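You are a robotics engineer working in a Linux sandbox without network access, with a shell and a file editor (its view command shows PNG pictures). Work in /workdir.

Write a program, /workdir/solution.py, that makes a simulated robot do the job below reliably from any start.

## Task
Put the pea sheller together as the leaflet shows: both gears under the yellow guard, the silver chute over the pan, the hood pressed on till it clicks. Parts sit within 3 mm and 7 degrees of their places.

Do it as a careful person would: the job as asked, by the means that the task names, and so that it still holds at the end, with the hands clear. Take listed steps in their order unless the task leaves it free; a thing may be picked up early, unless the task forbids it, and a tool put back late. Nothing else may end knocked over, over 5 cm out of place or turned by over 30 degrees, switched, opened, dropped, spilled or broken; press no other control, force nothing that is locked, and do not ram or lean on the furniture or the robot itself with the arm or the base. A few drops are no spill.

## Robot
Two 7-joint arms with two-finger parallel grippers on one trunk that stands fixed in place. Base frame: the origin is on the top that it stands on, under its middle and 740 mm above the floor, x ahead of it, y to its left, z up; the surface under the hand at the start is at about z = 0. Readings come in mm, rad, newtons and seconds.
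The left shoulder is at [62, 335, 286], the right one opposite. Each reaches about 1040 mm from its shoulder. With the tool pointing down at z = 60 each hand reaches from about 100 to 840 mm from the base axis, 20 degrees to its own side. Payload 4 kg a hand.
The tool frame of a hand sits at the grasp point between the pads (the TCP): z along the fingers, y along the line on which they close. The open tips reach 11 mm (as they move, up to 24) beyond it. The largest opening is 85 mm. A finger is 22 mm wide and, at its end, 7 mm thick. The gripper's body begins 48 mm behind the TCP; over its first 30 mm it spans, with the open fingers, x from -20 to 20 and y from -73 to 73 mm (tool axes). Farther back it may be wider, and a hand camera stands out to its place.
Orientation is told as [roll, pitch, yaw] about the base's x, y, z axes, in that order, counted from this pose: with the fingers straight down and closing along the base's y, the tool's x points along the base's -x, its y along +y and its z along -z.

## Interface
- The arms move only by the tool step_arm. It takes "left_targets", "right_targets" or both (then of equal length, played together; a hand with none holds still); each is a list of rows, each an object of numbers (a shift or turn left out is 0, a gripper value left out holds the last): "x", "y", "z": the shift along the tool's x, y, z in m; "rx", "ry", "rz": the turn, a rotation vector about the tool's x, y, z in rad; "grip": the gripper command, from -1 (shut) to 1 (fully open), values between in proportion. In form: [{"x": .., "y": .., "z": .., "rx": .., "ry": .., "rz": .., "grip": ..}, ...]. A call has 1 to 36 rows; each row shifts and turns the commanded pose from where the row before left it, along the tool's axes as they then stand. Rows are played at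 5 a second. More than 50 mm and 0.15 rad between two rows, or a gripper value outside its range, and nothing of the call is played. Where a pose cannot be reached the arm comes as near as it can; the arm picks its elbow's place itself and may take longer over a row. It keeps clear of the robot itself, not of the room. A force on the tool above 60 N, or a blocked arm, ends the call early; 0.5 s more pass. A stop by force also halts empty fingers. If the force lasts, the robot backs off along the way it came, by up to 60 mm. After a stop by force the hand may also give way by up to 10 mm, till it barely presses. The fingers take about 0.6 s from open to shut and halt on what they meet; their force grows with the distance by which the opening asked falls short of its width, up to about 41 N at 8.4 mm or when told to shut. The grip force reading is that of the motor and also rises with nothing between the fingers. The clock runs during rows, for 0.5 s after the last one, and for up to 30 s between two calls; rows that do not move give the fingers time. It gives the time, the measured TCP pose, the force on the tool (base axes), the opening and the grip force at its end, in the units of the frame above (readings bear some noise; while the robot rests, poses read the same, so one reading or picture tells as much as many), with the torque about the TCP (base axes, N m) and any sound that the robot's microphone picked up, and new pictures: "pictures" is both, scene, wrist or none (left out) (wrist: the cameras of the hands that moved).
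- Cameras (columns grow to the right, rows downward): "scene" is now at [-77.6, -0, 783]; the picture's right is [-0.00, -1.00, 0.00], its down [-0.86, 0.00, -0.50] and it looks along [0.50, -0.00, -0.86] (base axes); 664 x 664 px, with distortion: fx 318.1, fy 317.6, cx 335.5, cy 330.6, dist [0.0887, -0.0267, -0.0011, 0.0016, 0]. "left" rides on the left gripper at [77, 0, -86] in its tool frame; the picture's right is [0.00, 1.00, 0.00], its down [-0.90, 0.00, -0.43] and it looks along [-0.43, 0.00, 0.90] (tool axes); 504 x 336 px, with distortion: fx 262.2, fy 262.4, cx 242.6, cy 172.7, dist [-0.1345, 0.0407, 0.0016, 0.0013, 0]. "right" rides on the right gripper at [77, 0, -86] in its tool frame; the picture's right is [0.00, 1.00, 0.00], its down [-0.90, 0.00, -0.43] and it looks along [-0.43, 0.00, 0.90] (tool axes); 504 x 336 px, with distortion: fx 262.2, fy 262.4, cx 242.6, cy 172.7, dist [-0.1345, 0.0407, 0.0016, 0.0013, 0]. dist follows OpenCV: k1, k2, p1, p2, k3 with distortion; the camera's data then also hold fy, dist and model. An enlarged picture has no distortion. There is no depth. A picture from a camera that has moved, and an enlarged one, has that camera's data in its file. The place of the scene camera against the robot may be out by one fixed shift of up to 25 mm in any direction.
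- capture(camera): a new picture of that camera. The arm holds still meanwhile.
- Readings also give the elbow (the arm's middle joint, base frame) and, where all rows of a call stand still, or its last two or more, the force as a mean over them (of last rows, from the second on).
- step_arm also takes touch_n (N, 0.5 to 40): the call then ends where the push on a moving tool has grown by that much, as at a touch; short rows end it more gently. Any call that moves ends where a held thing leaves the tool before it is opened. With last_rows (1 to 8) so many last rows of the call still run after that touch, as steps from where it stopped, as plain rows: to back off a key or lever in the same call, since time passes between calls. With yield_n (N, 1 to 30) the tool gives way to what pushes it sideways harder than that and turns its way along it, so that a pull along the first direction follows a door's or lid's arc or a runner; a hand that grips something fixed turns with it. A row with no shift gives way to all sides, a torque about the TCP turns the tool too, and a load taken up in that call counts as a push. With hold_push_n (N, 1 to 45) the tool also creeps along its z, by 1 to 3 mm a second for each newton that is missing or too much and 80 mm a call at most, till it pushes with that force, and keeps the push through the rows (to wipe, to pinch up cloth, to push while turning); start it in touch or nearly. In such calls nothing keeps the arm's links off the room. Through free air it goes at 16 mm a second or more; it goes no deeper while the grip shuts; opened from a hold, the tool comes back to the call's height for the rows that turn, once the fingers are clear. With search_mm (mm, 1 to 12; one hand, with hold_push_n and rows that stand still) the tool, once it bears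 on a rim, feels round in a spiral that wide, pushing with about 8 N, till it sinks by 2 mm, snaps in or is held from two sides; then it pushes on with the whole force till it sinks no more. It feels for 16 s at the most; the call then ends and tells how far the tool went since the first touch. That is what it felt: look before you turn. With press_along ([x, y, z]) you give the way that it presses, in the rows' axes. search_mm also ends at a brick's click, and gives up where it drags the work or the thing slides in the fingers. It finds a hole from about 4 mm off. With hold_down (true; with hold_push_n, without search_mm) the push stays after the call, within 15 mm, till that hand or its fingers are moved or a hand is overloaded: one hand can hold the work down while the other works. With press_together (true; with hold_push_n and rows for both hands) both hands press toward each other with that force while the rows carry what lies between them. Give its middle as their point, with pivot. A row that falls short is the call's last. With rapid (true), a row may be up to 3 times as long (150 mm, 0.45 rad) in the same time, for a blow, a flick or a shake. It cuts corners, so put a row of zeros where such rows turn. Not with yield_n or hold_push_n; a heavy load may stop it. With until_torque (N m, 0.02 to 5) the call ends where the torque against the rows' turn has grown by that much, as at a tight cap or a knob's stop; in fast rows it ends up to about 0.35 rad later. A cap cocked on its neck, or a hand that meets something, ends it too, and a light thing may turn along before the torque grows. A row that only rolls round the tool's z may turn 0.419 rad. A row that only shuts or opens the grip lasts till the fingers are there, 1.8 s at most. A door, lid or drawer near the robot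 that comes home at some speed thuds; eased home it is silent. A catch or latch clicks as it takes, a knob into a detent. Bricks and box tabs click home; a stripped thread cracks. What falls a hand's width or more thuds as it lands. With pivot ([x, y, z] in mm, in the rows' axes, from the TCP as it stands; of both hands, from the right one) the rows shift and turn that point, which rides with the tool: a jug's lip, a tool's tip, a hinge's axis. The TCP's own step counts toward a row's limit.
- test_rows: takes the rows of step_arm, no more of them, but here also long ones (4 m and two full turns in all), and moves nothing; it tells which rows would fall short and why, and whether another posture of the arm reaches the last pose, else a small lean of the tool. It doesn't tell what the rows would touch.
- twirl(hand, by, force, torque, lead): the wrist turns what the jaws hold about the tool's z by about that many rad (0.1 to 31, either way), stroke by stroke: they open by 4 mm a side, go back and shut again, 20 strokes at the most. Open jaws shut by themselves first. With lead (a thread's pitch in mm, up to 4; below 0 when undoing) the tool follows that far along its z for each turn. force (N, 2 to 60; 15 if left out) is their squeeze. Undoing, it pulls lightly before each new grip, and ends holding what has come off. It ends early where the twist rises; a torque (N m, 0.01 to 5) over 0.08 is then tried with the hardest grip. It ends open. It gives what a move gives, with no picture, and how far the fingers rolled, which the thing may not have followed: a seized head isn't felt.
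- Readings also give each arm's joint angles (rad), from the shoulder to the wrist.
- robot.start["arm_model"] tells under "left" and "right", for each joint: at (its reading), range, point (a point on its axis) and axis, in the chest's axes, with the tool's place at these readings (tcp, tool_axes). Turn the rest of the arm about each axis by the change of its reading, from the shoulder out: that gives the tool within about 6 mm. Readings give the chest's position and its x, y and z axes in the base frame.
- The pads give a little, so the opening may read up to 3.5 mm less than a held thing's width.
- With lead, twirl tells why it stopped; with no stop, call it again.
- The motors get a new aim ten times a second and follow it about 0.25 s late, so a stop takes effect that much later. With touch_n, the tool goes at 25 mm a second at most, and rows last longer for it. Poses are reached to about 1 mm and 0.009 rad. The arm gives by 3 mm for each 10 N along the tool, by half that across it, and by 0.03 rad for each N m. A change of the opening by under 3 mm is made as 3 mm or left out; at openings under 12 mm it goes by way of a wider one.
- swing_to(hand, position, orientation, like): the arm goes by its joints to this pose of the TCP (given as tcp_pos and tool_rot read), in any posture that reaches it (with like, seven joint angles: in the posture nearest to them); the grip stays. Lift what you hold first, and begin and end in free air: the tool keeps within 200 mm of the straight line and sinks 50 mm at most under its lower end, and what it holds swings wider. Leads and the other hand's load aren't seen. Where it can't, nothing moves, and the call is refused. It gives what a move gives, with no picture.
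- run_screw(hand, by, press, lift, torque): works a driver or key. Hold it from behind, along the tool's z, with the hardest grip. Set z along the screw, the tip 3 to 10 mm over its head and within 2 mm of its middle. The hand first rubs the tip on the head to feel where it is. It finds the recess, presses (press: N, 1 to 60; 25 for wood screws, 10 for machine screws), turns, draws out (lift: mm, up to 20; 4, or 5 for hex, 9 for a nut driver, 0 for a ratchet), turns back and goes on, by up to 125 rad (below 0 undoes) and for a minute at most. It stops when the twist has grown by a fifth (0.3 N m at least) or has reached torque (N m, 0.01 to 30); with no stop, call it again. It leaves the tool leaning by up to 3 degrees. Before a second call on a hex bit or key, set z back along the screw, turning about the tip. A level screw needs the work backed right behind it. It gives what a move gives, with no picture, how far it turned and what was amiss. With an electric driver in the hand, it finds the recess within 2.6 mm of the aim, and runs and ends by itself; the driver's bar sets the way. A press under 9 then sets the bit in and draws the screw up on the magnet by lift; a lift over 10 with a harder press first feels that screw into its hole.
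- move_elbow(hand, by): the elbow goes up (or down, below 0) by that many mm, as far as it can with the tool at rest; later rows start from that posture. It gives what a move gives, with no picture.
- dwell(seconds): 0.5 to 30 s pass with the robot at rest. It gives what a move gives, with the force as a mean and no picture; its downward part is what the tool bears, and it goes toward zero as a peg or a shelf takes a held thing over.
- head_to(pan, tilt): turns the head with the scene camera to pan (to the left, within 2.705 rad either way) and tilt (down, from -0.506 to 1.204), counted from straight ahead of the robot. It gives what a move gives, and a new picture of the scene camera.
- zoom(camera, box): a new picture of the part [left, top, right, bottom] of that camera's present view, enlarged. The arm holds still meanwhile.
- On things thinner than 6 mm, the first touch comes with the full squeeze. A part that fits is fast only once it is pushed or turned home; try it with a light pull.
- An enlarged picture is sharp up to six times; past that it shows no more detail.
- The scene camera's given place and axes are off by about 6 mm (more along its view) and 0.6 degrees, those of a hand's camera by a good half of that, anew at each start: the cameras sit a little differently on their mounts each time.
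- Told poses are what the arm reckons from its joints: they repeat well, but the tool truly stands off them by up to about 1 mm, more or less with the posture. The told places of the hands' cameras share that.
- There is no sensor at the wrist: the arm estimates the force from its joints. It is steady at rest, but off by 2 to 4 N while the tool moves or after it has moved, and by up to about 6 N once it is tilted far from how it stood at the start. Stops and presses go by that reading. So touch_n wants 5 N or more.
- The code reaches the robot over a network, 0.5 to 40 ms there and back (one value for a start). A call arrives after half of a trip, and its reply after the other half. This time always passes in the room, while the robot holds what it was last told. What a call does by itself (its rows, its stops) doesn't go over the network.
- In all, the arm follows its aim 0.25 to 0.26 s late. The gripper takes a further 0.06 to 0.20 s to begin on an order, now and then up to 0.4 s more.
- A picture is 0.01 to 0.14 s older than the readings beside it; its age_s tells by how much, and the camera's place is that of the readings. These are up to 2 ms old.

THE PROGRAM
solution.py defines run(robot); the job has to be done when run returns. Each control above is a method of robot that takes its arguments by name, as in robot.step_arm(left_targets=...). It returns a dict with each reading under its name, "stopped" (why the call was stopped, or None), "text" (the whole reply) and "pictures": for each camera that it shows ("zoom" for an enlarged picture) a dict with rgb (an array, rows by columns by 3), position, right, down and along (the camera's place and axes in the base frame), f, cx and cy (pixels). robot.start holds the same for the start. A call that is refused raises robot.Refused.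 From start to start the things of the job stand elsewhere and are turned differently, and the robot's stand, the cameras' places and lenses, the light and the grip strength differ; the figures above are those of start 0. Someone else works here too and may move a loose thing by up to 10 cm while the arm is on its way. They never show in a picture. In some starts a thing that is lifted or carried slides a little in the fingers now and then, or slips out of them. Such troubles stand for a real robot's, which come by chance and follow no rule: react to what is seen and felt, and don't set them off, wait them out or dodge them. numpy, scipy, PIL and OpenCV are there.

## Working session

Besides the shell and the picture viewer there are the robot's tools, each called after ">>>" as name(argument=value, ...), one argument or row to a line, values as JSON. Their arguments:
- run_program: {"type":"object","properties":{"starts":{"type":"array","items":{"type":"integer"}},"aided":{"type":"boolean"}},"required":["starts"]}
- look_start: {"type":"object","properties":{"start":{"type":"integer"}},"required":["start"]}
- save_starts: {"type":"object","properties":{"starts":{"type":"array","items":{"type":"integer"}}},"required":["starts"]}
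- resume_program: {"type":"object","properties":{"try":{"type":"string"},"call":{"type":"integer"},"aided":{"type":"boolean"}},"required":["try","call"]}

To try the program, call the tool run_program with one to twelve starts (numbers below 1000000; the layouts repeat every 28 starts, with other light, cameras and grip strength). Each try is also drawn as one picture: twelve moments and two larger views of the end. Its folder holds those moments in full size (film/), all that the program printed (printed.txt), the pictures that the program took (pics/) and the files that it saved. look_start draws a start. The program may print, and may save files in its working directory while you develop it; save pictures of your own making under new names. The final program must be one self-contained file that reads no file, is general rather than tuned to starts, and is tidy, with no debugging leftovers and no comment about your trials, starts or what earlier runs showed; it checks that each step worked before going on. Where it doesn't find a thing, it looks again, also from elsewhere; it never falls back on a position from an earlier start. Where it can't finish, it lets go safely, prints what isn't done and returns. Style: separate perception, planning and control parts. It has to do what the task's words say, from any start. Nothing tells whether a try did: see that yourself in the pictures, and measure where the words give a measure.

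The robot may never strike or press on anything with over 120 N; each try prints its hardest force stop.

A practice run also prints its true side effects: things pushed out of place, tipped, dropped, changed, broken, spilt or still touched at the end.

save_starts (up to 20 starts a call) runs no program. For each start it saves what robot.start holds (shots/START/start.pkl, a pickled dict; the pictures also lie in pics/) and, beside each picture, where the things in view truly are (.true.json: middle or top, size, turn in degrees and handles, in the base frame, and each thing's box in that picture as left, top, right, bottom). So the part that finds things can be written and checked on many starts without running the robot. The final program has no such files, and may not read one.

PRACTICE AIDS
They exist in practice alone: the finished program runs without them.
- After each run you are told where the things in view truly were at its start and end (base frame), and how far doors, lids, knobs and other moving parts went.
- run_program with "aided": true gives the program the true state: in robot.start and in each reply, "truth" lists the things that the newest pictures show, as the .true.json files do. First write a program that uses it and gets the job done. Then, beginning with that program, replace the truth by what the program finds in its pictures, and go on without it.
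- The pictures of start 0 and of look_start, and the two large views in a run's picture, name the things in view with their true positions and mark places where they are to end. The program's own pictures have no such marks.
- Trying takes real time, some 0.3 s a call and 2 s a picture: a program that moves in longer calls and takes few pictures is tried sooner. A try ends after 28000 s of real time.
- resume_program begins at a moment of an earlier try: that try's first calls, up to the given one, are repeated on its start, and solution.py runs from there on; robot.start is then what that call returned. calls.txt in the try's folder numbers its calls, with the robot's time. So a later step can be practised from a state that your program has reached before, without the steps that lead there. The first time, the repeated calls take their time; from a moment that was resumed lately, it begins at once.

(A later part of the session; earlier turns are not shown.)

View /workdir/view/a.png

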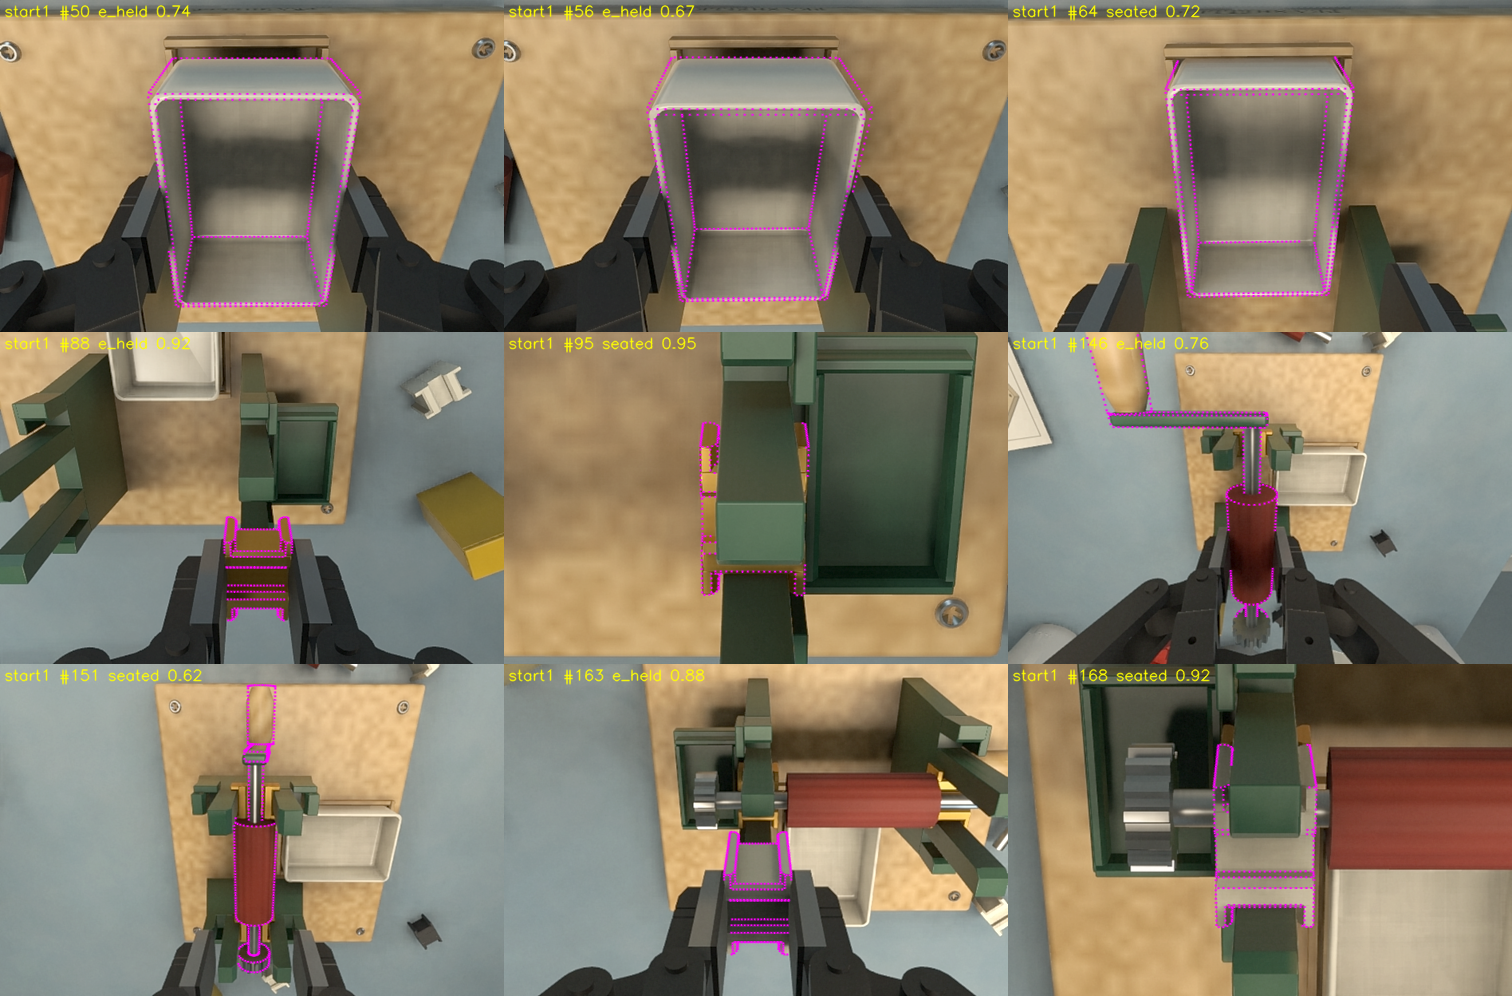

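```bash
cd /workdir; ls; wc -l src/*.py dev/*; cat src/00_head.py src/10_geometry.py src/20_kit.py
```

```text
dev
pics
runs
shots
solution.py
src
start0
view
     16 src/00_head.py
    248 src/10_geometry.py
    239 src/20_kit.py
    395 src/30_perception.py
    436 src/40_planning.py
    168 src/50_control.py
    386 src/60_job.py
     60 dev/base.py
      1 dev/both.sh
      4 dev/build.sh
     32 dev/cases.py
    193 dev/colours.pkl
     13 dev/colours.py
     30 dev/colours2.py
    134 dev/debug.py
     69 dev/eng.py
     33 dev/exp8.py
     34 dev/fit_frame.py
     12 dev/fit_misc.py
     60 dev/fit_parts.py
     51 dev/frameP.pkl
     91 dev/frameP2.pkl
    115 dev/frameP3.pkl
     29 dev/kin.py
    337 dev/layouts.pkl
     23 dev/layouts.py
      7 dev/lib.py
     13 dev/list_hard.py
     67 dev/mock.py
      2 dev/mockall.sh
     12 dev/mont.py
    289 dev/partsP.pkl
     13 dev/show.py
      4 dev/show2.py
      6 dev/t1.py
     18 dev/t2.py
     12 dev/t_blob.py
     15 dev/t_leaf.py
     39 dev/t_survey.py
     37 dev/tri.py
     30 dev/why.py
   3773 total
"""Put the pea sheller together as its leaflet shows.

The file has five parts: geometry, the kit's drawings, perception, planning and control.
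Lengths are in mm, angles in rad, and poses are 4 x 4 matrices.
"""
import contextlib
import functools
import itertools
from dataclasses import dataclass, field

import cv2
import numpy as np
from numpy.lib.stride_tricks import sliding_window_view
from scipy.spatial import ConvexHull
from scipy.spatial.transform import Rotation


# =============================================================================================
# Geometry
# =============================================================================================

X, Y, Z = np.eye(3)


def turn(rotvec):
    """Rotation matrix of a rotation vector."""
    return cv2.Rodrigues(np.array(rotvec, float))[0]


def rotvec_of(rotation):
    return Rotation.from_matrix(rotation[:3, :3]).as_rotvec()


def rotation_between(a, b):
    """The least rotation that takes the unit vector a to b."""
    axis = np.cross(a, b)
    if np.linalg.norm(axis) < 1e-6:
        axis = np.cross(a, Y if abs(a[1]) < .9 else Z)
    return turn(unit(axis) * np.arccos(np.clip(a @ b, -1, 1)))


def pose(position=(0, 0, 0), rotation=np.eye(3)):
    result = np.eye(4)
    result[:3, :3], result[:3, 3] = rotation, position
    return result


def planar(x, y, yaw, z=0.0):
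    return pose((x, y, z), turn(Z * yaw))


def nudge(six):
    """Pose from a shift and a rotation vector."""
    return pose(six[:3], turn(six[3:6]))


def inverse(a):
    return pose(-a[:3, :3].T @ a[:3, 3], a[:3, :3].T)


def apply(a, points):
    return np.asarray(points, float) @ a[:3, :3].T + a[:3, 3]


def shifted(a, shift):
    return pose(a[:3, 3] + shift, a[:3, :3])


def yaw_of(a):
    return np.arctan2(a[1, 0], a[0, 0])


def angle_between(a, b):
    return np.arccos(np.clip((np.sum(a[:3, :3] * b[:3, :3]) - 1) / 2, -1, 1))


def gap_between(a, b):
    return np.linalg.norm(a[:3, 3] - b[:3, 3])


def unit(v):
    return v / np.maximum(np.linalg.norm(v, axis=-1, keepdims=True), 1e-9)


def thinned(items, most):
    """Up to so many of the items, evenly spread."""
    return items if len(items) <= most else items[np.linspace(0, len(items) - 1, most).astype(int)]


class Prism:
    """A convex outline drawn out from lo to hi along a coordinate axis."""

    def __init__(self, axis, outline, lo, hi, smooth=False, paint=None):
        outline = np.array(outline, float)
        n = len(outline)
        self.smooth, self.paint = smooth, paint
        self.verts = np.vstack([np.insert(outline, axis, end, axis=1) for end in sorted((lo, hi))])
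        along = np.eye(3)[axis]
        sides = unit(np.cross(np.roll(self.verts[:n], -1, axis=0) - self.verts[:n], along))
        sides *= np.sign(np.sum(sides * (self.verts[:n] - self.verts.mean(0)), axis=1))[:, None]
        self.normals = np.vstack([sides, -along, along])
        self.offsets = np.max(self.verts @ self.normals.T, axis=0)
        self.edges = [edge for i in range(n) for edge in (
            (i, (i + 1) % n, i, n), (n + i, n + (i + 1) % n, i, n + 1), (i, n + i, (i - 1) % n, i))]
        self.centre = (self.verts.min(0) + self.verts.max(0)) / 2
        self.radius = np.linalg.norm(self.verts - self.centre, axis=1).max()

    def distance(self, points):
        """Lower bound of each point's distance from the prism; below zero inside it."""
        return np.max(points @ self.normals.T - self.offsets, axis=1)

    def hides(self, points, eye, grow):
        """Which points the prism, grown by that much, hides from the eye; none if it is the eye's own housing."""
        hidden = np.zeros(len(points), bool)
        rays = points - eye
        nearest = np.clip(rays @ (self.centre - eye) / np.sum(rays * rays, axis=1), 0, 1)
        close = np.linalg.norm(eye + rays * nearest[:, None] - self.centre, axis=1) < self.radius + 2 * abs(grow)
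        if close.any() and self.distance(eye[None]) > grow:
            rate = rays[close] @ self.normals.T
            rate[np.abs(rate) < 1e-9] = 1e-9
            crossing = (self.offsets + grow - self.normals @ eye) / rate
            enter = np.where(rate < 0, crossing, 0).max(axis=1)
            leave = np.where(rate > 0, crossing, 1).min(axis=1)
            hidden[close] = enter < leave
        return hidden


def box(x, y, z, paint=None):
    return Prism(2, [(x[0], y[0]), (x[1], y[0]), (x[1], y[1]), (x[0], y[1])], *z, paint=paint)


def rod(radius, lo, hi, at=(0, 0), axis=0, paint=None):
    angles = np.arange(32) * np.pi / 16
    outline = np.c_[np.cos(angles), np.sin(angles)] * radius + at
    return Prism(axis, outline, lo, hi, smooth=True, paint=paint)


def flipped(outline, first=1, second=1):
    return np.array(outline, float) * (first, second)


class Shape:
    """A union of prisms, with sample points along its edges and over its faces.
    It has the colour 'paint' where its prisms have none of their own, and no telling colour within 'shade'."""

    def __init__(self, prisms, step, paint=None, shade=None):
        self.prisms, self.step, self.paint, self.shade = prisms, step, paint, shade
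        self.verts = np.vstack([p.verts for p in prisms])
        self.lo, self.hi = self.verts.min(0), self.verts.max(0)
        self.centre = (self.lo + self.hi) / 2
        self.radius = np.linalg.norm(self.verts - self.centre, axis=1).max()
        self._sample_edges(step)
        self._sample_faces(2 * step)

    def _sample_edges(self, step):
        rows, first = [], 0
        for prism in self.prisms:
            for a, b, left, right in prism.edges:
                count = max(1, int(round(np.linalg.norm(prism.verts[a] - prism.verts[b]) / step)))
                rows += [(first + a, first + b, (k + .5) / count, *prism.normals[left], *prism.normals[right])
                         for k in range(count)]
            first += len(prism.verts)
        rows = np.array(rows)
        a, b = self.verts[rows[:, 0].astype(int)], self.verts[rows[:, 1].astype(int)]
        points, left, right = a + (b - a) * rows[:, 2:3], rows[:, 3:6], rows[:, 6:9]
        cosine = np.sum(left * right, axis=1, keepdims=True)
        bare = [self.distance(points + .12 * one - .12 * unit(other - one * cosine)) > 0
                for one, other in ((left, right), (right, left))]
        hollow = self.distance(points + .12 * (left + right)) < 0
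        covered = [self.distance(points + .12 * one + .12 * unit(other - one * cosine)) < 0
                   for one, other in ((left, right), (right, left))]
        real = (bare[0] & bare[1]) | (bare[0] & covered[0] & hollow) | (bare[1] & covered[1] & hollow)
        self.points, self.tangents = points[real], unit(b - a)[real]
        self.left, self.right = left[real], right[real]
        self.inner = ~(bare[0] & bare[1])[real]
        self.sharp = cosine[real, 0] < .9

    def _sample_faces(self, step):
        points, normals, paints = [], [], []
        for prism in self.prisms:
            lo, hi = prism.verts.min(0), prism.verts.max(0)
            ticks = [np.linspace(a, b, 2 * max(1, round((b - a) / step)) + 1)[1::2] for a, b in zip(lo, hi)]
            for axis, sign in itertools.product(range(3), (-1, 1)):
                start = np.stack(np.meshgrid(*[[(lo, hi)[sign > 0][i] + sign] if i == axis else ticks[i]
                                               for i in range(3)]), axis=-1).reshape(-1, 3)
                facing = sign * prism.normals[:, axis]
                travel = np.where(facing > 1e-6, (start @ prism.normals.T - prism.offsets)
                                  / np.maximum(facing, 1e-6), -np.inf)
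                hit = start - sign * np.eye(3)[axis] * travel.max(axis=1)[:, None]
                face = prism.normals[travel.argmax(axis=1)]
                keep = ((prism.distance(hit) < 1e-6) & (np.abs(face[:, axis]) > .7)
                        & (self.distance(hit + .1 * face) > 0))
                points.append(hit[keep])
                normals.append(face[keep])
                paints += [prism.paint or self.paint] * keep.sum()
        self.skin, self.skin_normals = np.vstack(points), np.vstack(normals)
        if self.shade:
            paints = ['shade' if dark else paint for dark, paint in zip(self.shade.distance(self.skin) < 0, paints)]
        self.paints = {name: np.array([paint == name for paint in paints]) for name in dict.fromkeys(paints)}
        painted = self.skin[self.paints[self.paint]]
        self.middle = (painted.min(0) + painted.max(0)) / 2

    def distance(self, points):
        return np.min([prism.distance(points) for prism in self.prisms], axis=0)

    def hides(self, points, eye, grow=-.06):
        hidden = np.zeros(len(points), bool)
        for prism in self.prisms:
            hidden[~hidden] = prism.hides(points[~hidden], eye, grow)
        return hidden

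    def edges_seen(self, eye, most):
        """Up to so many points on edges that show from the eye, and the edges' directions."""
        rays = eye - self.points
        left, right = np.sum(rays * self.left, axis=1), np.sum(rays * self.right, axis=1)
        border = (left * right < 0) & ~self.inner
        crease = self.sharp & np.where(self.inner, np.maximum(left, right) > 0, np.minimum(left, right) > 0)
        index = thinned(np.flatnonzero(border | crease), most)
        index = index[~self.hides(self.points[index], eye)]
        return self.points[index], self.tangents[index]

    def skin_seen(self, eye, most):
        """Up to so many points of each colour that show from the eye, and their colours."""
        facing = np.sum(unit(eye - self.skin) * self.skin_normals, axis=1) > .2
        groups = [thinned(self.skin[facing & painted], most) for painted in self.paints.values()]
        points, paints = np.vstack(groups), np.repeat(list(self.paints), [len(group) for group in groups])
        shown = ~self.hides(points, eye)
        return points[shown], paints[shown]


@dataclass(eq=False)
class Body:
    """A shape at a pose; blur is how far its true outline may stand out."""
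    shape: Shape
    pose: np.ndarray
    blur: float = .4

    @property
    def centre(self):
        return apply(self.pose, self.shape.centre)

    @property
    def bounds(self):
        """The lowest and the highest corner of a box round it."""
        half = np.abs(self.pose[:3, :3]) @ (self.shape.hi - self.shape.centre)
        return self.centre - half, self.centre + half

    def near(self, lo, hi):
        """Whether it may reach into the box between these corners."""
        least, most = self.bounds
        return (least < hi).all() and (most > lo).all()

    def hides(self, points, eye, grow):
        back = inverse(self.pose)
        return self.shape.hides(apply(back, points), apply(back, eye), grow)

    def clearance(self, points, radii=0.0):
        """The least distance of these points, or balls, from the body."""
        local = apply(inverse(self.pose), points)
        rough = np.max(np.maximum(self.shape.lo - local, local - self.shape.hi), axis=1) - radii
        close = rough < 30
        if not close.any():
            return 30.0
        return np.min(self.shape.distance(local[close]) - np.broadcast_to(radii, len(points))[close])


# =============================================================================================
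# The kit: drawings of the parts and of the hand, and the leaflet's steps
# =============================================================================================
# The frame's x runs from the gears to the crank and its y away from the pan; its origin is on
# the table between the cheeks. Each part is drawn as it sits in the frame.

SIDES = (-1, 1)
BOARD_TOP = 17.8
POST_TOP = 147.0
HALF_TURN = planar(0, 0, np.pi)


def rim(x, y, z, wall, chamfer, paint=None):
    """Four walls round the floor x by y, chamfered inside at the top."""
    def section(at, side):
        return [(at, z[0]), (at + side * wall, z[0]), (at + side * wall, z[1]),
                (at + side * chamfer, z[1]), (at, z[1] - 1.2 * chamfer)]
    return ([Prism(1, section(at, side), y[0] - wall, y[1] + wall, paint=paint) for at, side in zip(x, SIDES)]
            + [Prism(0, section(at, side), x[0] - wall, x[1] + wall, paint=paint) for at, side in zip(y, SIDES)])


def draw_frame():
    prisms = [box((-114, 114), (-124.2, 73.8), (0, 17.3)),
              *rim((-29.3, 29.3), (-112.6, -23.9), (17.3, 24), 3.75, 1.1),
              box((-88.8, -52), (-27, 27), (63.7, 72), 'shade'),
              *rim((-84, -59.3), (-21.4, 21.4), (72, 80), 2.95, 1.25, 'shade')]
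    post = [(11.1, 85.6), (21.9, 85.6), (21.9, 146.7), (13.5, 146.7), (11.1, 142.6)]
    pocket = [(29.1, 85.6), (37, 85.6), (37, 105.6), (31, 105.6), (29.1, 102.7)]
    stop = [(52, 79.4), (55.9, 79.4), (55.9, 101.5), (52.6, 101.5), (52, 100)]
    for s in SIDES:
        prisms.append(Prism(0, [(-46, 17.3), (46, 17.3), (37, 85.6), (-37, 85.6)], s * 40.1, s * 52, paint='shade'))
        for t in SIDES:
            prisms += [Prism(0, flipped(post, t), s * 40.1, s * 52, paint='shade'),
                       Prism(0, flipped(pocket, t), s * 40.1, s * 52, paint='shade'),
                       Prism(1, flipped(stop, s), t * 21.9, t * 35.9, paint='shade')]
    return Shape(prisms, 2.5, 'wood')


def draw_block(paint, height, groove_above, groove_below):
    cheek = [(9.54, 0), (10.64, 1.26), (10.64, height - 1.26), (9.54, height)]
    cheek += [(5.98, height), (4.45, height - 1.63)] if groove_above else [(4.45, height)]
    cheek += [(4.45, 1.63), (5.98, 0)] if groove_below else [(4.45, 0)]
    flange = [(6.48, 1.93), (7.7, 0), (9.44, 0), (9.44, height), (7.7, height), (6.48, height - 1.93)]
    return Shape([box((-9.44, 9.44), (-4.45, 4.45), (4.46 * groove_below, height - 4.46 * groove_above))]
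                 + [Prism(0, flipped(cheek, s), -9.44, 9.44) for s in SIDES]
                 + [Prism(1, flipped(flange, t), s * 9.54, s * 14.33) for s in SIDES for t in SIDES], 1, paint)


def draw_chute(paint, bar, floor, wall):
    return Shape([box((-51.4, 51.4), bar, (0, 17.6)), Prism(0, floor, -25.1, 25.1)]
                 + [Prism(0, wall, s * 25.1, s * 28) for s in SIDES], 2, paint)


def draw_roller(crank):
    prisms = [rod(13, -34, 34), rod(12, -76.3, -66.9, paint='silver'),
              rod(4, -66.9, 67.5 if crank else 59.2, paint='silver')]
    if crank:
        prisms += [box((67.5, 72.3), (-6, 6), (-60, 6.4), 'green'), rod(8.8, 73, 106, (0, -53.4), paint='wood')]
    return Shape(prisms, 2, 'red')


def draw_pan():
    return Shape([box((-28.5, 28.5), (-43.6, 43.6), (0, 1.6))]
                 + [box((s * 26.85, s * 28.5), (-43.6, 43.6), (1.6, 33.9)) for s in SIDES]
                 + [box((-26.85, 26.85), (s * 41.95, s * 43.6), (1.6, 33.9)) for s in SIDES], 2, 'white')


def draw_guard():
    return Shape([box((-11.85, 11.85), (-20.85, 20.85), (72, 74.7)), box((-11.85, -9.15), (-20.85, 20.85), (0, 72))]
                 + [box((-9.15, 11.85), (s * 18.15, s * 20.85), (0, 72)) for s in SIDES],
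                 1.5, 'yellow', shade=box((-10, 11), (-19, 19), (-1, 73)))


def draw_hood():
    skirt = [(23.55, 0), (25.7, 0), (25.7, 11), (22.2, 11), (22.2, 3)]
    tab = [(36, 1), (38.2, 1), (39.56, 4), (39.56, 11), (36, 11)]
    return Shape([box((-58.2, 58.2), (-25.8, 25.8), (11, 15.7)), box((-20, 20), (-5.05, 5.05), (15.7, 30.7))]
                 + [Prism(0, flipped(skirt, s), -57.2, 57.2) for s in SIDES]
                 + [Prism(1, flipped(tab, s), t * 15.2, t * 21.5) for s in SIDES for t in SIDES], 2, 'green')


def draw_rest():
    return Shape([box((-60, 60), (-24, 24), (0, 8))]
                 + [box((s * 42, s * 50), (-12, 12), (8, 27)) for s in SIDES], 2.5, 'wood')


def draw_leaflet():
    return Shape([Prism(0, [(-96.5, 0), (37.5, 265), (39, 264), (-95, 0)], -210, 210),
                  box((-210, 210), (-95, 96.5), (0, 1.5)),
                  Prism(0, [(96.5, 1.5), (-20, 1.5), (-20, 145), (11, 205)], -70, 70)], 8, 'white')


@dataclass(eq=False)
class Pinch:
    """A way to hold a part between the pads."""
    point: tuple            # the middle between the pads
    axis: np.ndarray        # the line on which they close
    width: float
    depth: float            # how far the tips reach below the point
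    skews: tuple = (0,)     # turns against the part that the closing jaws undo
    cost: float = 0.0


@dataclass(eq=False)
class Kind:
    name: str
    shape: Shape
    count: int = 1
    pinches: tuple = ()
    twins: tuple = (np.eye(4),)     # turns that leave it looking the same
    downs: tuple = ()               # the directions in its own axes that can point down, the usual one first
    squeeze: float = 9.0            # how much narrower than the part the jaws are set

    def __post_init__(self):
        self.downs = self.downs or self._stable_downs()

    def _stable_downs(self):
        hull, middle = ConvexHull(self.shape.verts), self.shape.skin.mean(0)
        downs = [-Z]
        for *normal, offset in hull.equations:
            normal = np.array(normal)
            if any(normal @ twin[:3, :3] @ down > .99 for down in downs for twin in self.twins):
                continue
            flat = rotation_between(normal, Z)[:2]
            foot = ConvexHull(self.shape.verts[np.abs(self.shape.verts @ normal + offset) < .2] @ flat.T)
            if np.max(foot.equations @ np.r_[flat @ middle, 1]) < -2:
                downs.append(normal)
        return tuple(downs)

    def resting(self, down, x, y, yaw, floor=0.0):
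        """Its pose when it lies that side down with its middle over x, y."""
        rotation = turn(Z * yaw) @ rotation_between(down, -Z)
        middle = rotation @ self.shape.middle
        return pose((x - middle[0], y - middle[1], floor + np.max(self.shape.verts @ down)), rotation)

    def readiness(self, down):
        """1 for a side down from which it can go into the frame as it lies, and less the more it has to be turned."""
        return 1.0 if self is CRANK else max(-twin[2, :3] @ down for twin in self.twins)

    def down_of(self, at):
        """The nearest of its resting directions to a pose, and the twin of the pose that lies so."""
        return max(((down, at @ twin) for down in self.downs for twin in self.twins),
                   key=lambda pair: -pair[1][2, :3] @ pair[0])


def block_kind(name, paint, height, groove_above, groove_below, depth):
    middle = (0, 0, height / 2)
    twins = [np.eye(4), HALF_TURN]
    if groove_above and groove_below:
        twins += [twin @ pose((0, 0, height), turn(X * np.pi)) for twin in twins]
    pinches = (Pinch(middle, X, 18.9, depth), Pinch(middle, X, 18.9, 7, cost=.3), Pinch(middle, Y, 28.7, 7, cost=1.5))
    return Kind(name, draw_block(paint, height, groove_above, groove_below), 2, pinches, tuple(twins))


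SKEWS = (0, -.2, .2, -.4, .4)
QUARTER_ROLLS = tuple(pose(rotation=turn(X * k * np.pi / 2)) for k in range(4))

FRAME = Kind('frame', draw_frame(), downs=(-Z,))
LEAFLET = Kind('leaflet', draw_leaflet(), downs=(-Z,))
REST = Kind('roller rest', draw_rest(), twins=(np.eye(4), HALF_TURN), downs=(-Z,))
PAN = Kind('pea pan', draw_pan(), 1, (Pinch((0, 0, 22), X, 57, 8),), (np.eye(4), HALF_TURN), squeeze=5)
BRONZE = block_kind('bronze bearing', 'yellow', 14, True, False, 3.8)
NYLON = block_kind('nylon bearing', 'white', 27, True, True, -1.5)
PRESSURE = block_kind('pressure block', 'black', 19.9, False, True, .5)
CRANK = Kind('crank roller', draw_roller(True), 1,
             (Pinch((0, 0, 0), Z, 26, 8, SKEWS[:3]),), downs=(unit(-Y - .075 * Z), unit(Y - .075 * Z)))
PLAIN = Kind('plain roller', draw_roller(False), 1,
             (Pinch((-8, 0, 0), Y, 26, 8, SKEWS), Pinch((-20, 0, 0), Y, 26, 8, cost=.5),
              Pinch((10, 0, 0), Y, 26, 8, cost=.5)), QUARTER_ROLLS, downs=(-Z,))
HULL = Kind('hull chute',
            draw_chute('red', (-31.45, -25.6), [(-31.45, 20.4), (-31.45, 17.6), (31.5, 0), (31.5, 3.2)],
                       [(-25.4, 0), (-25.4, 35.5), (31.5, 14.4), (31.5, 0)]),
            1, (Pinch((0, 0, 14), X, 56, 7),))
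FEED = Kind('feed chute',
            draw_chute('silver', (25.25, 31.2), [(31.2, 20.7), (31.2, 17.6), (-31.5, 28.8), (-31.5, 31.7)],
                       [(25.2, 0), (25.2, 35.7), (-31.5, 45.6), (-31.5, 30.8), (-16.7, 0)]),
            1, (Pinch((0, 0, 23), X, 56, 7),))
GUARD = Kind('gear guard', draw_guard(), 1,
             (Pinch((0, 0, 58), Y, 41.7, 7), Pinch((0, 0, 64), X, 23.7, 9, cost=2)), squeeze=6)
HOOD = Kind('hood', draw_hood(), 1,
            (Pinch((0, 0, 23), Y, 10.1, 4.8, SKEWS), Pinch((0, 0, 23), X, 40, 4.8, cost=1.5),
             Pinch((0, 0, 8), Y, 51.5, 5, cost=2.5)), (np.eye(4), HALF_TURN), squeeze=12)
PARTS = (HOOD, CRANK, HULL, PLAIN, GUARD, BRONZE, PAN, FEED, NYLON, PRESSURE)


@dataclass(eq=False)
class Step:
    """One part to set into the frame, straight down."""
    kind: Kind
    seat: tuple             # where its origin ends, in the frame's axes
    mouth: float            # the height of its origin when it is just clear of all that it passes
    drop: float = 0.0       # how far above its seat it is let go, where the fingers can't follow it down
    lean: float = .3        # how far from upright the hand may be that sets it
    turns: tuple = ()       # the ways round that it may sit, if they aren't its twins

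    def __post_init__(self):
        self.turns = self.turns or self.kind.twins


STEPS = (
    Step(PAN, (0, -68.3, BOARD_TOP), 26, lean=1.),
    *(Step(BRONZE, (46 * s, 0, 86), POST_TOP) for s in SIDES),
    Step(CRANK, (0, 0, 99.5), POST_TOP + 4, turns=QUARTER_ROLLS[1::2]),
    *(Step(NYLON, (46 * s, 0, 100), POST_TOP) for s in SIDES),
    Step(PLAIN, (0, 0, 126.5), POST_TOP + 4),
    *(Step(PRESSURE, (46 * s, 0, 127), POST_TOP, drop=5) for s in SIDES),
    Step(HULL, (0, 54, 86), POST_TOP),
    Step(FEED, (0, -53.8, 86), POST_TOP),
    Step(GUARD, (-71.7, 0, 72), 140),
    Step(HOOD, (0, 0, 136), POST_TOP, lean=1.25),
)


def tip_reach(width):
    """How far the fingertips reach past the TCP at an opening."""
    return min(24.0, np.sqrt(57.15 ** 2 - (width / 2 - 4.9) ** 2) - 32.04) if width > 10 else 24.0


@functools.cache
def draw_hand(width):
    """The gripper with its camera, in the tool's axes, at an opening in whole mm."""
    tip, half = tip_reach(width), width / 2
    knuckle = 61 + width / 7
    prisms = [box((-20, 20), (-24, 24), (-60, -48)), box((-30, 30), (-42, 42), (-85, -60)),
              rod(46, -185, -85, axis=2), box((-57, -37), (-16, 16), (-122, -85)),
              box((40, 100), (-15, 15), (-120, -82)), box((35, 82), (-45, 45), (-178, -130))]
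    finger = [(half, tip), (half + 6.5, tip), (half + 13, tip - 8), (half + 14, tip - 37), (half, tip - 37)]
    links = [(half + 3, tip - 37), (half + 24, tip - 37), (half + 30, tip - 45), (knuckle, -62), (knuckle, -76),
             (20, -76), (8, -55)]
    for s in SIDES:
        corners = flipped(links, s)
        prisms += [Prism(0, flipped(finger, s), -11, 11), Prism(0, corners[ConvexHull(corners).vertices], -20, 20)]
    return Shape(prisms, 5)


HEAD_POST = Shape([rod(52, 0, 45, axis=2), box((-38, 38), (-30, 30), (45, 92)), box((-95, 78), (-26, 26), (90, 114)),
                   Prism(1, [(-20, 112), (18, 112), (-108, 690), (-142, 690)], -18, 18)], 12)
```

```bash
cd /workdir; cat src/30_perception.py
```

```text
# =============================================================================================
# Perception: finding the drawings in pictures
# =============================================================================================

SURE = .5       # the score from which a sighting counts


def ramp(value, zero, one):
    return np.clip((value - zero) / (one - zero), 0, 1)


def hues_of(rgb):
    """Logarithms of red against green, of blue against green and of the brightness."""
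    red, green, blue = np.moveaxis(rgb.astype(np.float32) + 4, -1, 0)
    return np.log(np.array([red / green, blue / green, (red + green + blue) / 3]))


def quartered(image):
    return cv2.resize(image, None, fx=1 / 4, fy=1 / 4, interpolation=cv2.INTER_AREA)


def grey(red, blue):
    return ramp(np.abs(red), .3, .18) * ramp(np.abs(blue + .04), .34, .22)


PAINTS = {
    'red': lambda red, blue, light: ramp(red, .2, .45) * ramp(red + blue, -.05, .2),
    'green': lambda red, blue, light: ramp(red, -.03, -.15) * ramp(blue, .02, -.08),
    'yellow': lambda red, blue, light: ramp(blue, -.12, -.3) * ramp(red, -.08, .03) * ramp(red, .8, .6)
    * ramp(light, -1.5, -1),
    'wood': lambda red, blue, light: ramp(blue, -.1, -.22) * ramp(red, -.02, .08) * ramp(red, .7, .5),
    'white': lambda red, blue, light: grey(red, blue) * ramp(light, -1.1, -.6),
    'silver': lambda red, blue, light: grey(red, blue),
    'shade': lambda red, blue, light: np.ones_like(light),
    'black': lambda red, blue, light: grey(red, blue) * ramp(light, -.1, -.45),
}


class View:
    """A picture without distortion, the camera that took it, and the known bodies in it."""

    def __init__(self, rgb, f, middle, camera, hiders=(), light=None):
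        self.rgb, self.f, self.middle, self.camera = rgb, f, np.array(middle, float), camera
        self.hiders = list(hiders)
        self.light = np.median(hues_of(rgb[::8, ::8])[2]) if light is None else light
        self._paints = {}

    @property
    def eye(self):
        return self.camera[:3, 3]

    def pixels(self, points):
        local = apply(inverse(self.camera), points)
        return local[..., :2] / np.maximum(local[..., 2:], 1) * self.f + self.middle

    def points_at(self, pixels, on, normal=Z):
        """Where the pixels' rays meet the plane through the point 'on'."""
        rays = np.insert((pixels - self.middle) / self.f, 2, 1, axis=-1) @ self.camera[:3, :3].T
        return self.eye + rays * np.abs(((on - self.eye) @ normal) / (rays @ normal))[..., None]

    def grain(self, point):
        """Millimetres per pixel at a point."""
        return apply(inverse(self.camera), point)[2] / self.f

    def crop(self, point, radius, grain):
        """The view round a point, resampled to that many millimetres per pixel."""
        scale, half = self.grain(point) / grain, int(radius / grain)
        shift = half - self.pixels(point) * scale
        source = cv2.GaussianBlur(self.rgb, (0, 0), .45 / scale) if scale < .7 else self.rgb
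        rgb = cv2.warpAffine(source, np.c_[np.eye(2) * scale, shift], (2 * half + 1,) * 2,
                             borderMode=cv2.BORDER_REPLICATE)
        return View(rgb, self.f * scale, self.middle * scale + shift, self.camera, self.hiders, self.light)

    def shows(self, points):
        """Which points lie in the picture with nothing before them."""
        pixels = self.pixels(points)
        shown = np.all((pixels > 2) & (pixels < np.array(self.rgb.shape[1::-1]) - 3), axis=1)
        return shown & in_sight(points, self.eye, self.hiders)

    def tones(self):
        return cv2.GaussianBlur((255 * (self.rgb / 255) ** .7).astype(np.float32), (0, 0), .8)

    def hues(self):
        return hues_of(cv2.GaussianBlur(self.rgb, (0, 0), 1))

    def paint(self, name):
        """How well each pixel goes with a colour."""
        if name not in self._paints:
            self._paints[name] = PAINTS[name](self.hues[0], self.hues[1], self.hues[2] - self.light)
        return self._paints[name]

    def slopes(self):
        return [cv2.Sobel(self.tones, cv2.CV_32F, *order) / 8 for order in ((1, 0), (0, 1))]

    def texture(self):
        """The products xx, yy and xy of the sharp edges' unit normals, at a quarter of the size."""
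        right, down = self.slopes
        products = np.stack([np.sum(a * b, axis=2) for a, b in ((right, right), (down, down), (right, down))], axis=2)
        power = products[..., :1] + products[..., 1:2] + 1e-6
        return quartered(products / power * ramp(np.sqrt(power), 5, 14))

    def strokes(self):
        """For eight directions, how surely an edge that faces that way runs through or near each pixel."""
        right, down = self.slopes
        maps = []
        for angle in np.arange(8) * np.pi / 8:
            c, s = np.float32(np.cos(angle)), np.float32(np.sin(angle))
            across, along = np.linalg.norm(c * right + s * down, axis=2), np.linalg.norm(c * down - s * right, axis=2)
            line = np.zeros((3, 3), np.uint8)
            line[1 + round(s), 1 + round(c)] = line[1 - round(s), 1 - round(c)] = 1
            ridge = ramp(across - along, 1, 6) * (across >= cv2.dilate(across, line))
            maps.append(np.maximum.reduce([weight * cv2.dilate(ridge, np.ones((size, size), np.uint8))
                                           for size, weight in ((1, 1), (3, .75), (5, .25))]))
        return np.array(maps)


def in_sight(points, eye, bodies):
    """Which points none of the bodies hides from the eye."""
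    shown = np.ones(len(points), bool)
    rays = points - eye
    for body in bodies:
        nearest = np.clip(rays @ (body.centre - eye) / np.sum(rays * rays, axis=1), 0, 1)
        test = shown & (np.linalg.norm(eye + rays * nearest[:, None] - body.centre, axis=1) < body.shape.radius)
        if test.any():
            shown[test] = ~body.hides(points[test], eye, body.blur)
    return shown


def outline(view, shape, at, most):
    """The edge points of a shape that a view shows, their pixels, the directions across the edges there,
    and what share they are of all that face the camera."""
    points, tangents = shape.edges_seen(apply(inverse(at), view.eye), most)
    shown = view.shows(apply(at, points))
    pixels = view.pixels(apply(at, points[shown]))
    along = unit(view.pixels(apply(at, points[shown] + .5 * tangents[shown])) - pixels)
    return points[shown], pixels, along[:, ::-1] * (-1, 1), shown.sum() / max(len(shown), 1)


def painted(view, shape, at, most):
    """For each colour of a shape, the pixels at which a view should show it."""
    points, paints = shape.skin_seen(apply(inverse(at), view.eye), most)
    points = apply(at, points)
    shown = view.shows(points)
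    pixels = np.round(view.pixels(points)).astype(int)
    groups = {name: pixels[shown & (paints == name)] for name in shape.paints}
    return {name: group for name, group in groups.items() if len(group) > 3}


def nearest_edges(view, pixels, across, reach):
    """How far across each pixel the best edge within reach lies, and how clear it is."""
    steps = np.arange(-reach - 2, reach + 3)
    lines = pixels[:, None] + across[:, None] * steps[:, None]
    profile = 0
    for side in range(-2, 3):
        at = (lines + side * across[:, None, ::-1] * (1, -1)).astype(np.float32)
        profile += cv2.remap(view.tones, at[..., 0], at[..., 1], cv2.INTER_LINEAR, borderMode=cv2.BORDER_REPLICATE) / 5
    slope = np.linalg.norm(profile[:, 2:] - profile[:, :-2], axis=2) / 2
    middle = slope[:, 1:-1]
    peaks = (middle >= slope[:, :-2]) & (middle > slope[:, 2:]) & (middle > 2)
    merit = peaks * np.sqrt(middle) * np.exp(-.5 * (steps[2:-2] / (.6 * reach)) ** 2)
    rows, best = np.arange(len(pixels)), merit.argmax(axis=1)
    before, peak, after = (slope[rows, best + k] for k in range(3))
    offsets = steps[2:-2][best] + .5 * (before - after) / np.minimum(before - 2 * peak + after, -1e-6)
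    found = merit[rows, best] > 0
    return np.where(found, offsets, 0), found * np.minimum(peak / 8, 1)


def adjust(shape, views, placing, spread, reaches):
    """The unknowns x that best lay the shape, at the pose placing(x, view), onto the edges in all views.
    The unknowns are expected near zero, within their spread."""
    spread = np.array(spread, float)
    x = np.zeros(len(spread))
    for reach in reaches:
        matches, weights, scales = [], [], []
        for view in views:
            at = placing(x, view)
            points, pixels, across, _ = outline(view, shape, at, 900)
            if len(points):
                span = max(2, int(reach / view.grain(apply(at, shape.middle))))
                offsets, clearness = nearest_edges(view, pixels, across, span)
                matches.append((view, points, pixels + across * offsets[:, None], across))
                weights.append(clearness)
                scales.append(np.full(len(points), .4 * span))
        if not matches:
            break

        def misses(trial):
            return np.concatenate([np.sum((view.pixels(apply(placing(trial, view), points)) - targets) * across, axis=1)
                                   for view, points, targets, across in matches])
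        miss, weights, scales = misses(x), np.concatenate(weights), np.concatenate(scales)
        slopes = np.array([(misses(x + probe / 1000) - miss) * 1000 for probe in np.diag(spread)]).T
        step = np.zeros(len(x))
        for _ in range(6):
            trusted = slopes.T * weights / (1 + ((miss + slopes @ step) / scales) ** 2) ** 2 / 2
            step = np.linalg.solve(trusted @ slopes + np.eye(len(x)), -trusted @ miss - x / spread)
        x = x + step * spread
    return x


@dataclass(eq=False)
class Sighting:
    pose: np.ndarray
    score: float = 0.0
    shown: float = 0.0


def judge(view, shape, at):
    """How well a shape at a pose accounts for what the view shows there."""
    _, pixels, across, shown = outline(view, shape, at, 600)
    colours = [view.paint(name)[spots[:, 1], spots[:, 0]].mean() for name, spots in painted(view, shape, at, 80).items()]
    if len(pixels) < 12 or not colours:
        return Sighting(at)
    slack = np.hypot(.7, .35 / view.grain(apply(at, shape.middle)))
    offsets, clearness = nearest_edges(view, pixels, across, int(2 * slack + 1))
    edges = np.mean(ramp(clearness, .1, .6) * np.exp(-.5 * (offsets / slack) ** 2))
    return Sighting(at, edges * ramp(min(colours), 0, .65) * ramp(shown, .05, .3), shown)


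def refine(view, shape, guess, spread, reach, axes=np.eye(3)):
    """Fit a shape that is near a guess; spread bounds the shifts and turns of its middle in the given axes."""
    pivot = pose(apply(guess, shape.middle), axes)
    rest = inverse(pivot) @ guess
    finest = np.clip(2.5 * view.grain(pivot[:3, 3]), .5, reach)
    x = adjust(shape, [view], lambda x, _: pivot @ nudge(x) @ rest, spread, np.geomspace(reach, finest, 6))
    return judge(view, shape, pivot @ nudge(x) @ rest)


def coarse_grain(shape):
    return max(.75, shape.radius / 40)


def turn_steps(shape, span):
    """Angles up to span either way, close enough together for a search."""
    count = int(np.ceil(span * shape.radius / (2.8 * coarse_grain(shape))))
    return np.arange(-count, count + 1) * span / max(count, 1)


def locate(view, shape, guesses, reach, spread, axes=np.eye(3)):
    """The best sighting of a shape within reach (across and down the picture) of any of the guesses, which
    share about one middle. They are slid in the plane of the first two axes; the best few are then fitted."""
    middle, grain = apply(guesses[0], shape.middle), coarse_grain(shape)
    size = np.linalg.norm(shape.verts - shape.middle, axis=1).max()
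    patch = view.crop(middle, 1.3 * size + np.max(reach) + 6 * grain, grain)
    span = (np.ones(2) * reach / grain).astype(int)

    def slide(maps, pixels, *first):
        windows = sliding_window_view(maps, 2 * span[::-1] + 1, axis=(-2, -1))
        column, row = np.clip(np.round(pixels).astype(int) - span, 0, len(patch.rgb) - 2 * span - 1).T
        return windows[(*first, row, column)].sum(axis=0) / (len(pixels) + 4)
    ranked = []
    for guess in guesses:
        _, pixels, across, _ = outline(patch, shape, guess, 260)
        colours = [slide(patch.paint(name), spots) for name, spots in painted(patch, shape, guess, 40).items()]
        if len(pixels) > 10 and colours:
            facing = np.round(np.arctan2(across[:, 1], across[:, 0]) * 8 / np.pi).astype(int) % 8
            merit = slide(patch.strokes, pixels, facing) * (.3 + np.mean(colours, axis=0))
            shift = np.array(np.unravel_index(merit.argmax(), merit.shape)[::-1]) - span
            start = apply(guess, shape.middle)
            moved = patch.points_at(patch.pixels(start) + shift, start, axes[:, 2]) - start
            ranked.append((merit.max(), shifted(guess, moved)))
    ranked.sort(key=lambda entry: -entry[0])
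    best, tried = Sighting(guesses[0]), []
    for merit, guess in ranked:
        if len(tried) == 4 or merit < max(.3, .82 * ranked[0][0]):
            break
        if all(angle_between(guess, other) > .2 or gap_between(guess, other) > 3 * grain for other in tried):
            tried.append(guess)
            best = max(best, refine(view, shape, guess, spread, 2.8 * grain, axes), key=lambda seen: seen.score)
    return best


def lying_spread(kind):
    """How far a thing may be off its resting pose: rollers may lean on something, and the frame and the
    leaflet are first seen by a camera whose height is still in doubt."""
    if kind in (FRAME, LEAFLET):
        return 15, 15, 15, .0003, .0003, .2
    return (10, 10, 4, .06, .06, .2) if kind in (PLAIN, CRANK) else (10, 10, .5, .005, .005, .2)


def locate_lying(view, kind, point, reach, downs, floor):
    """Look for a kind of thing near a point, lying any way round with one of these sides down."""
    guesses = []
    for down in downs:
        alike = sum(down @ twin[:3, :3] @ down > .99 for twin in kind.twins)
        middle = view.points_at(view.pixels(point), apply(kind.resting(down, 0, 0, 0, floor), kind.shape.middle))
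        guesses += [kind.resting(down, *middle[:2], yaw, floor) for yaw in turn_steps(kind.shape, np.pi / alike)[1:]]
    return locate(view, kind.shape, guesses, reach, lying_spread(kind))


def blobs(view, kind, floor, allowed, most):
    """Points over a floor where the view shows unexplained corners in a kind's colour, the likeliest first."""
    shape = kind.shape
    height = apply(kind.resting(kind.downs[0], 0, 0, 0, floor), shape.middle)
    grain = view.grain(view.points_at(np.array(view.rgb.shape[1::-1]) / 2, height))
    size = min(shape.step * np.sqrt(shape.paints[shape.paint].sum()), 1.2 * shape.radius) / grain / 4
    colour, texture = quartered(view.paint(shape.paint)), view.texture
    rows, columns = np.nonzero(cv2.dilate(texture.sum(axis=2), np.ones((9, 9), np.uint8)) > .05)
    points = view.points_at(np.c_[columns, rows] * 4 + 1.5, Z * (floor + 1))
    free = np.zeros_like(colour)
    free[rows, columns] = allowed(points) & in_sight(points, view.eye, view.hiders)
    xx, yy, xy = np.moveaxis(cv2.GaussianBlur(texture * free[..., None], (0, 0), size / 2), -1, 0)
    corners = np.maximum(xx + yy - np.hypot(xx - yy, 2 * xy), 0)
    likely = np.sqrt(corners * size) * cv2.GaussianBlur(colour * free, (0, 0), size / 2.5)
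    peaks = (likely >= cv2.dilate(likely, np.ones((int(size) | 3,) * 2, np.uint8))) & (likely > .12)
    rows, columns = np.nonzero(peaks)
    order = np.argsort(-likely[rows, columns])[:most]
    return view.points_at(np.c_[columns, rows][order] * 4 + 1.5, height)


def discover(view, kind, count, allowed, downs, floor=0.0):
    """The poses of up to so many things of a kind that the view shows and that aren't known yet."""
    sightings, found = [], []
    for point in blobs(view, kind, floor, allowed, count + 5):
        sightings.append(locate_lying(view, kind, point, 7 + .35 * kind.shape.radius, downs, floor))
        if sum(seen.score > SURE + .15 for seen in sightings) == count:
            break
    for seen in sorted(sightings, key=lambda seen: -seen.score):
        if len(found) < count and judge(view, kind.shape, seen.pose).score > SURE:
            found.append(seen.pose)
            view.hiders.append(Body(kind.shape, seen.pose, 3))
    return found


def discover_leaflet(view, allowed):
    """The leaflet's pose, or None. Its print is wiped from the picture, as it would only mislead."""
    blank = cv2.morphologyEx(cv2.blur(view.rgb, (3, 3)), cv2.MORPH_CLOSE, np.ones((35, 35), np.uint8))
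    blank = View(blank, view.f, view.middle, view.camera, view.hiders, view.light)
    sightings = [locate_lying(blank, LEAFLET, point, 180, LEAFLET.downs, 0) for point in blobs(view, LEAFLET, 0, allowed, 3)]
    best = max(sightings, key=lambda seen: seen.score, default=Sighting(None))
    return best.pose if best.score > SURE - .1 else None


def lookalikes(kind, at):
    """The pose, and those that a poor view may have taken for it."""
    if kind is GUARD:
        return [at, at @ pose(kind.shape.centre) @ HALF_TURN @ pose(-kind.shape.centre)]
    if kind is CRANK:
        return [at, at @ pose(rotation=turn(X * (np.pi + np.sign(at[2, 1]) * .15)))]
    return [at]


def turned_about(at, point, rotvec):
    return pose(point, turn(rotvec)) @ pose(-point) @ at


def locate_near(view, kind, at, reach):
    """Look for a lying thing that was last seen at a pose."""
    middle = apply(at, kind.shape.middle)
    guesses = [turned_about(alike, middle, Z * yaw) for alike in lookalikes(kind, at)
               for yaw in turn_steps(kind.shape, .3)]
    return locate(view, kind.shape, guesses, reach, lying_spread(kind))


def locate_held(view, kind, tool, grip):
    """Look for a part between the pads, where it may have slid or swung since it was at 'grip' in the tool's axes."""
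    axes, pads = tool[:3, :3], apply(tool, 16 * Z)
    alikes = lookalikes(kind, tool @ grip) if kind is GUARD else [tool @ grip]
    guesses = [shifted(turned_about(alike, pads, axes[:, 1] * swing), axes[:, 2] * slide) for alike in alikes
               for swing in turn_steps(kind.shape, .4) for slide in (0, -3, 3, 6, 9)]
    return locate(view, kind.shape, guesses, (1.5, 10), (3, .4, 3, .015, .1, .015), axes)


def locate_seated(view, kind, seat):
    """Look for a part at its seat, or caught somewhat above it."""
    guesses = [shifted(seat, Z * height) for height in (0, 3, 6, 10, 15)]
    return locate(view, kind.shape, guesses, 2.5, (1.5, 1.5, 1.5, .05, .05, .03))


def calibrate(views, frame, spread):
    """The frame's pose, and the hand camera's error on its mount, from that camera's views of the frame."""
    def placing(x, view):
        return view.camera @ inverse(nudge(x[6:])) @ inverse(view.camera) @ frame @ nudge(x[:6])
    x = adjust(FRAME.shape, views, placing, (*spread, 3, 3, 3, .008, .008, .008), (5, 4, 3, 2, 1.5, 1, 1, .7))
    score = np.mean([judge(view, FRAME.shape, placing(x, view)).score for view in views])
    return frame @ nudge(x[:6]), nudge(x[6:]), score


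def stitched(tiles):
    """One view from enlarged pictures that a camera took from one place."""
    f = max(tile.f for tile in tiles)
    corners = [(np.array([(0, 0), tile.rgb.shape[1::-1]]) - tile.middle) * f / tile.f for tile in tiles]
    lo, hi = np.min(corners, axis=(0, 1)), np.max(corners, axis=(0, 1))
    rgb = np.zeros((*(hi - lo).astype(int)[::-1], 3), np.uint8)
    for tile in tiles:
        scale = f / tile.f
        cv2.warpAffine(tile.rgb, np.c_[np.eye(2) * scale, -lo - scale * tile.middle], rgb.shape[1::-1], rgb,
                       cv2.INTER_CUBIC, cv2.BORDER_TRANSPARENT)
    return View(rgb, f, -lo, tiles[0].camera, tiles[0].hiders)
```

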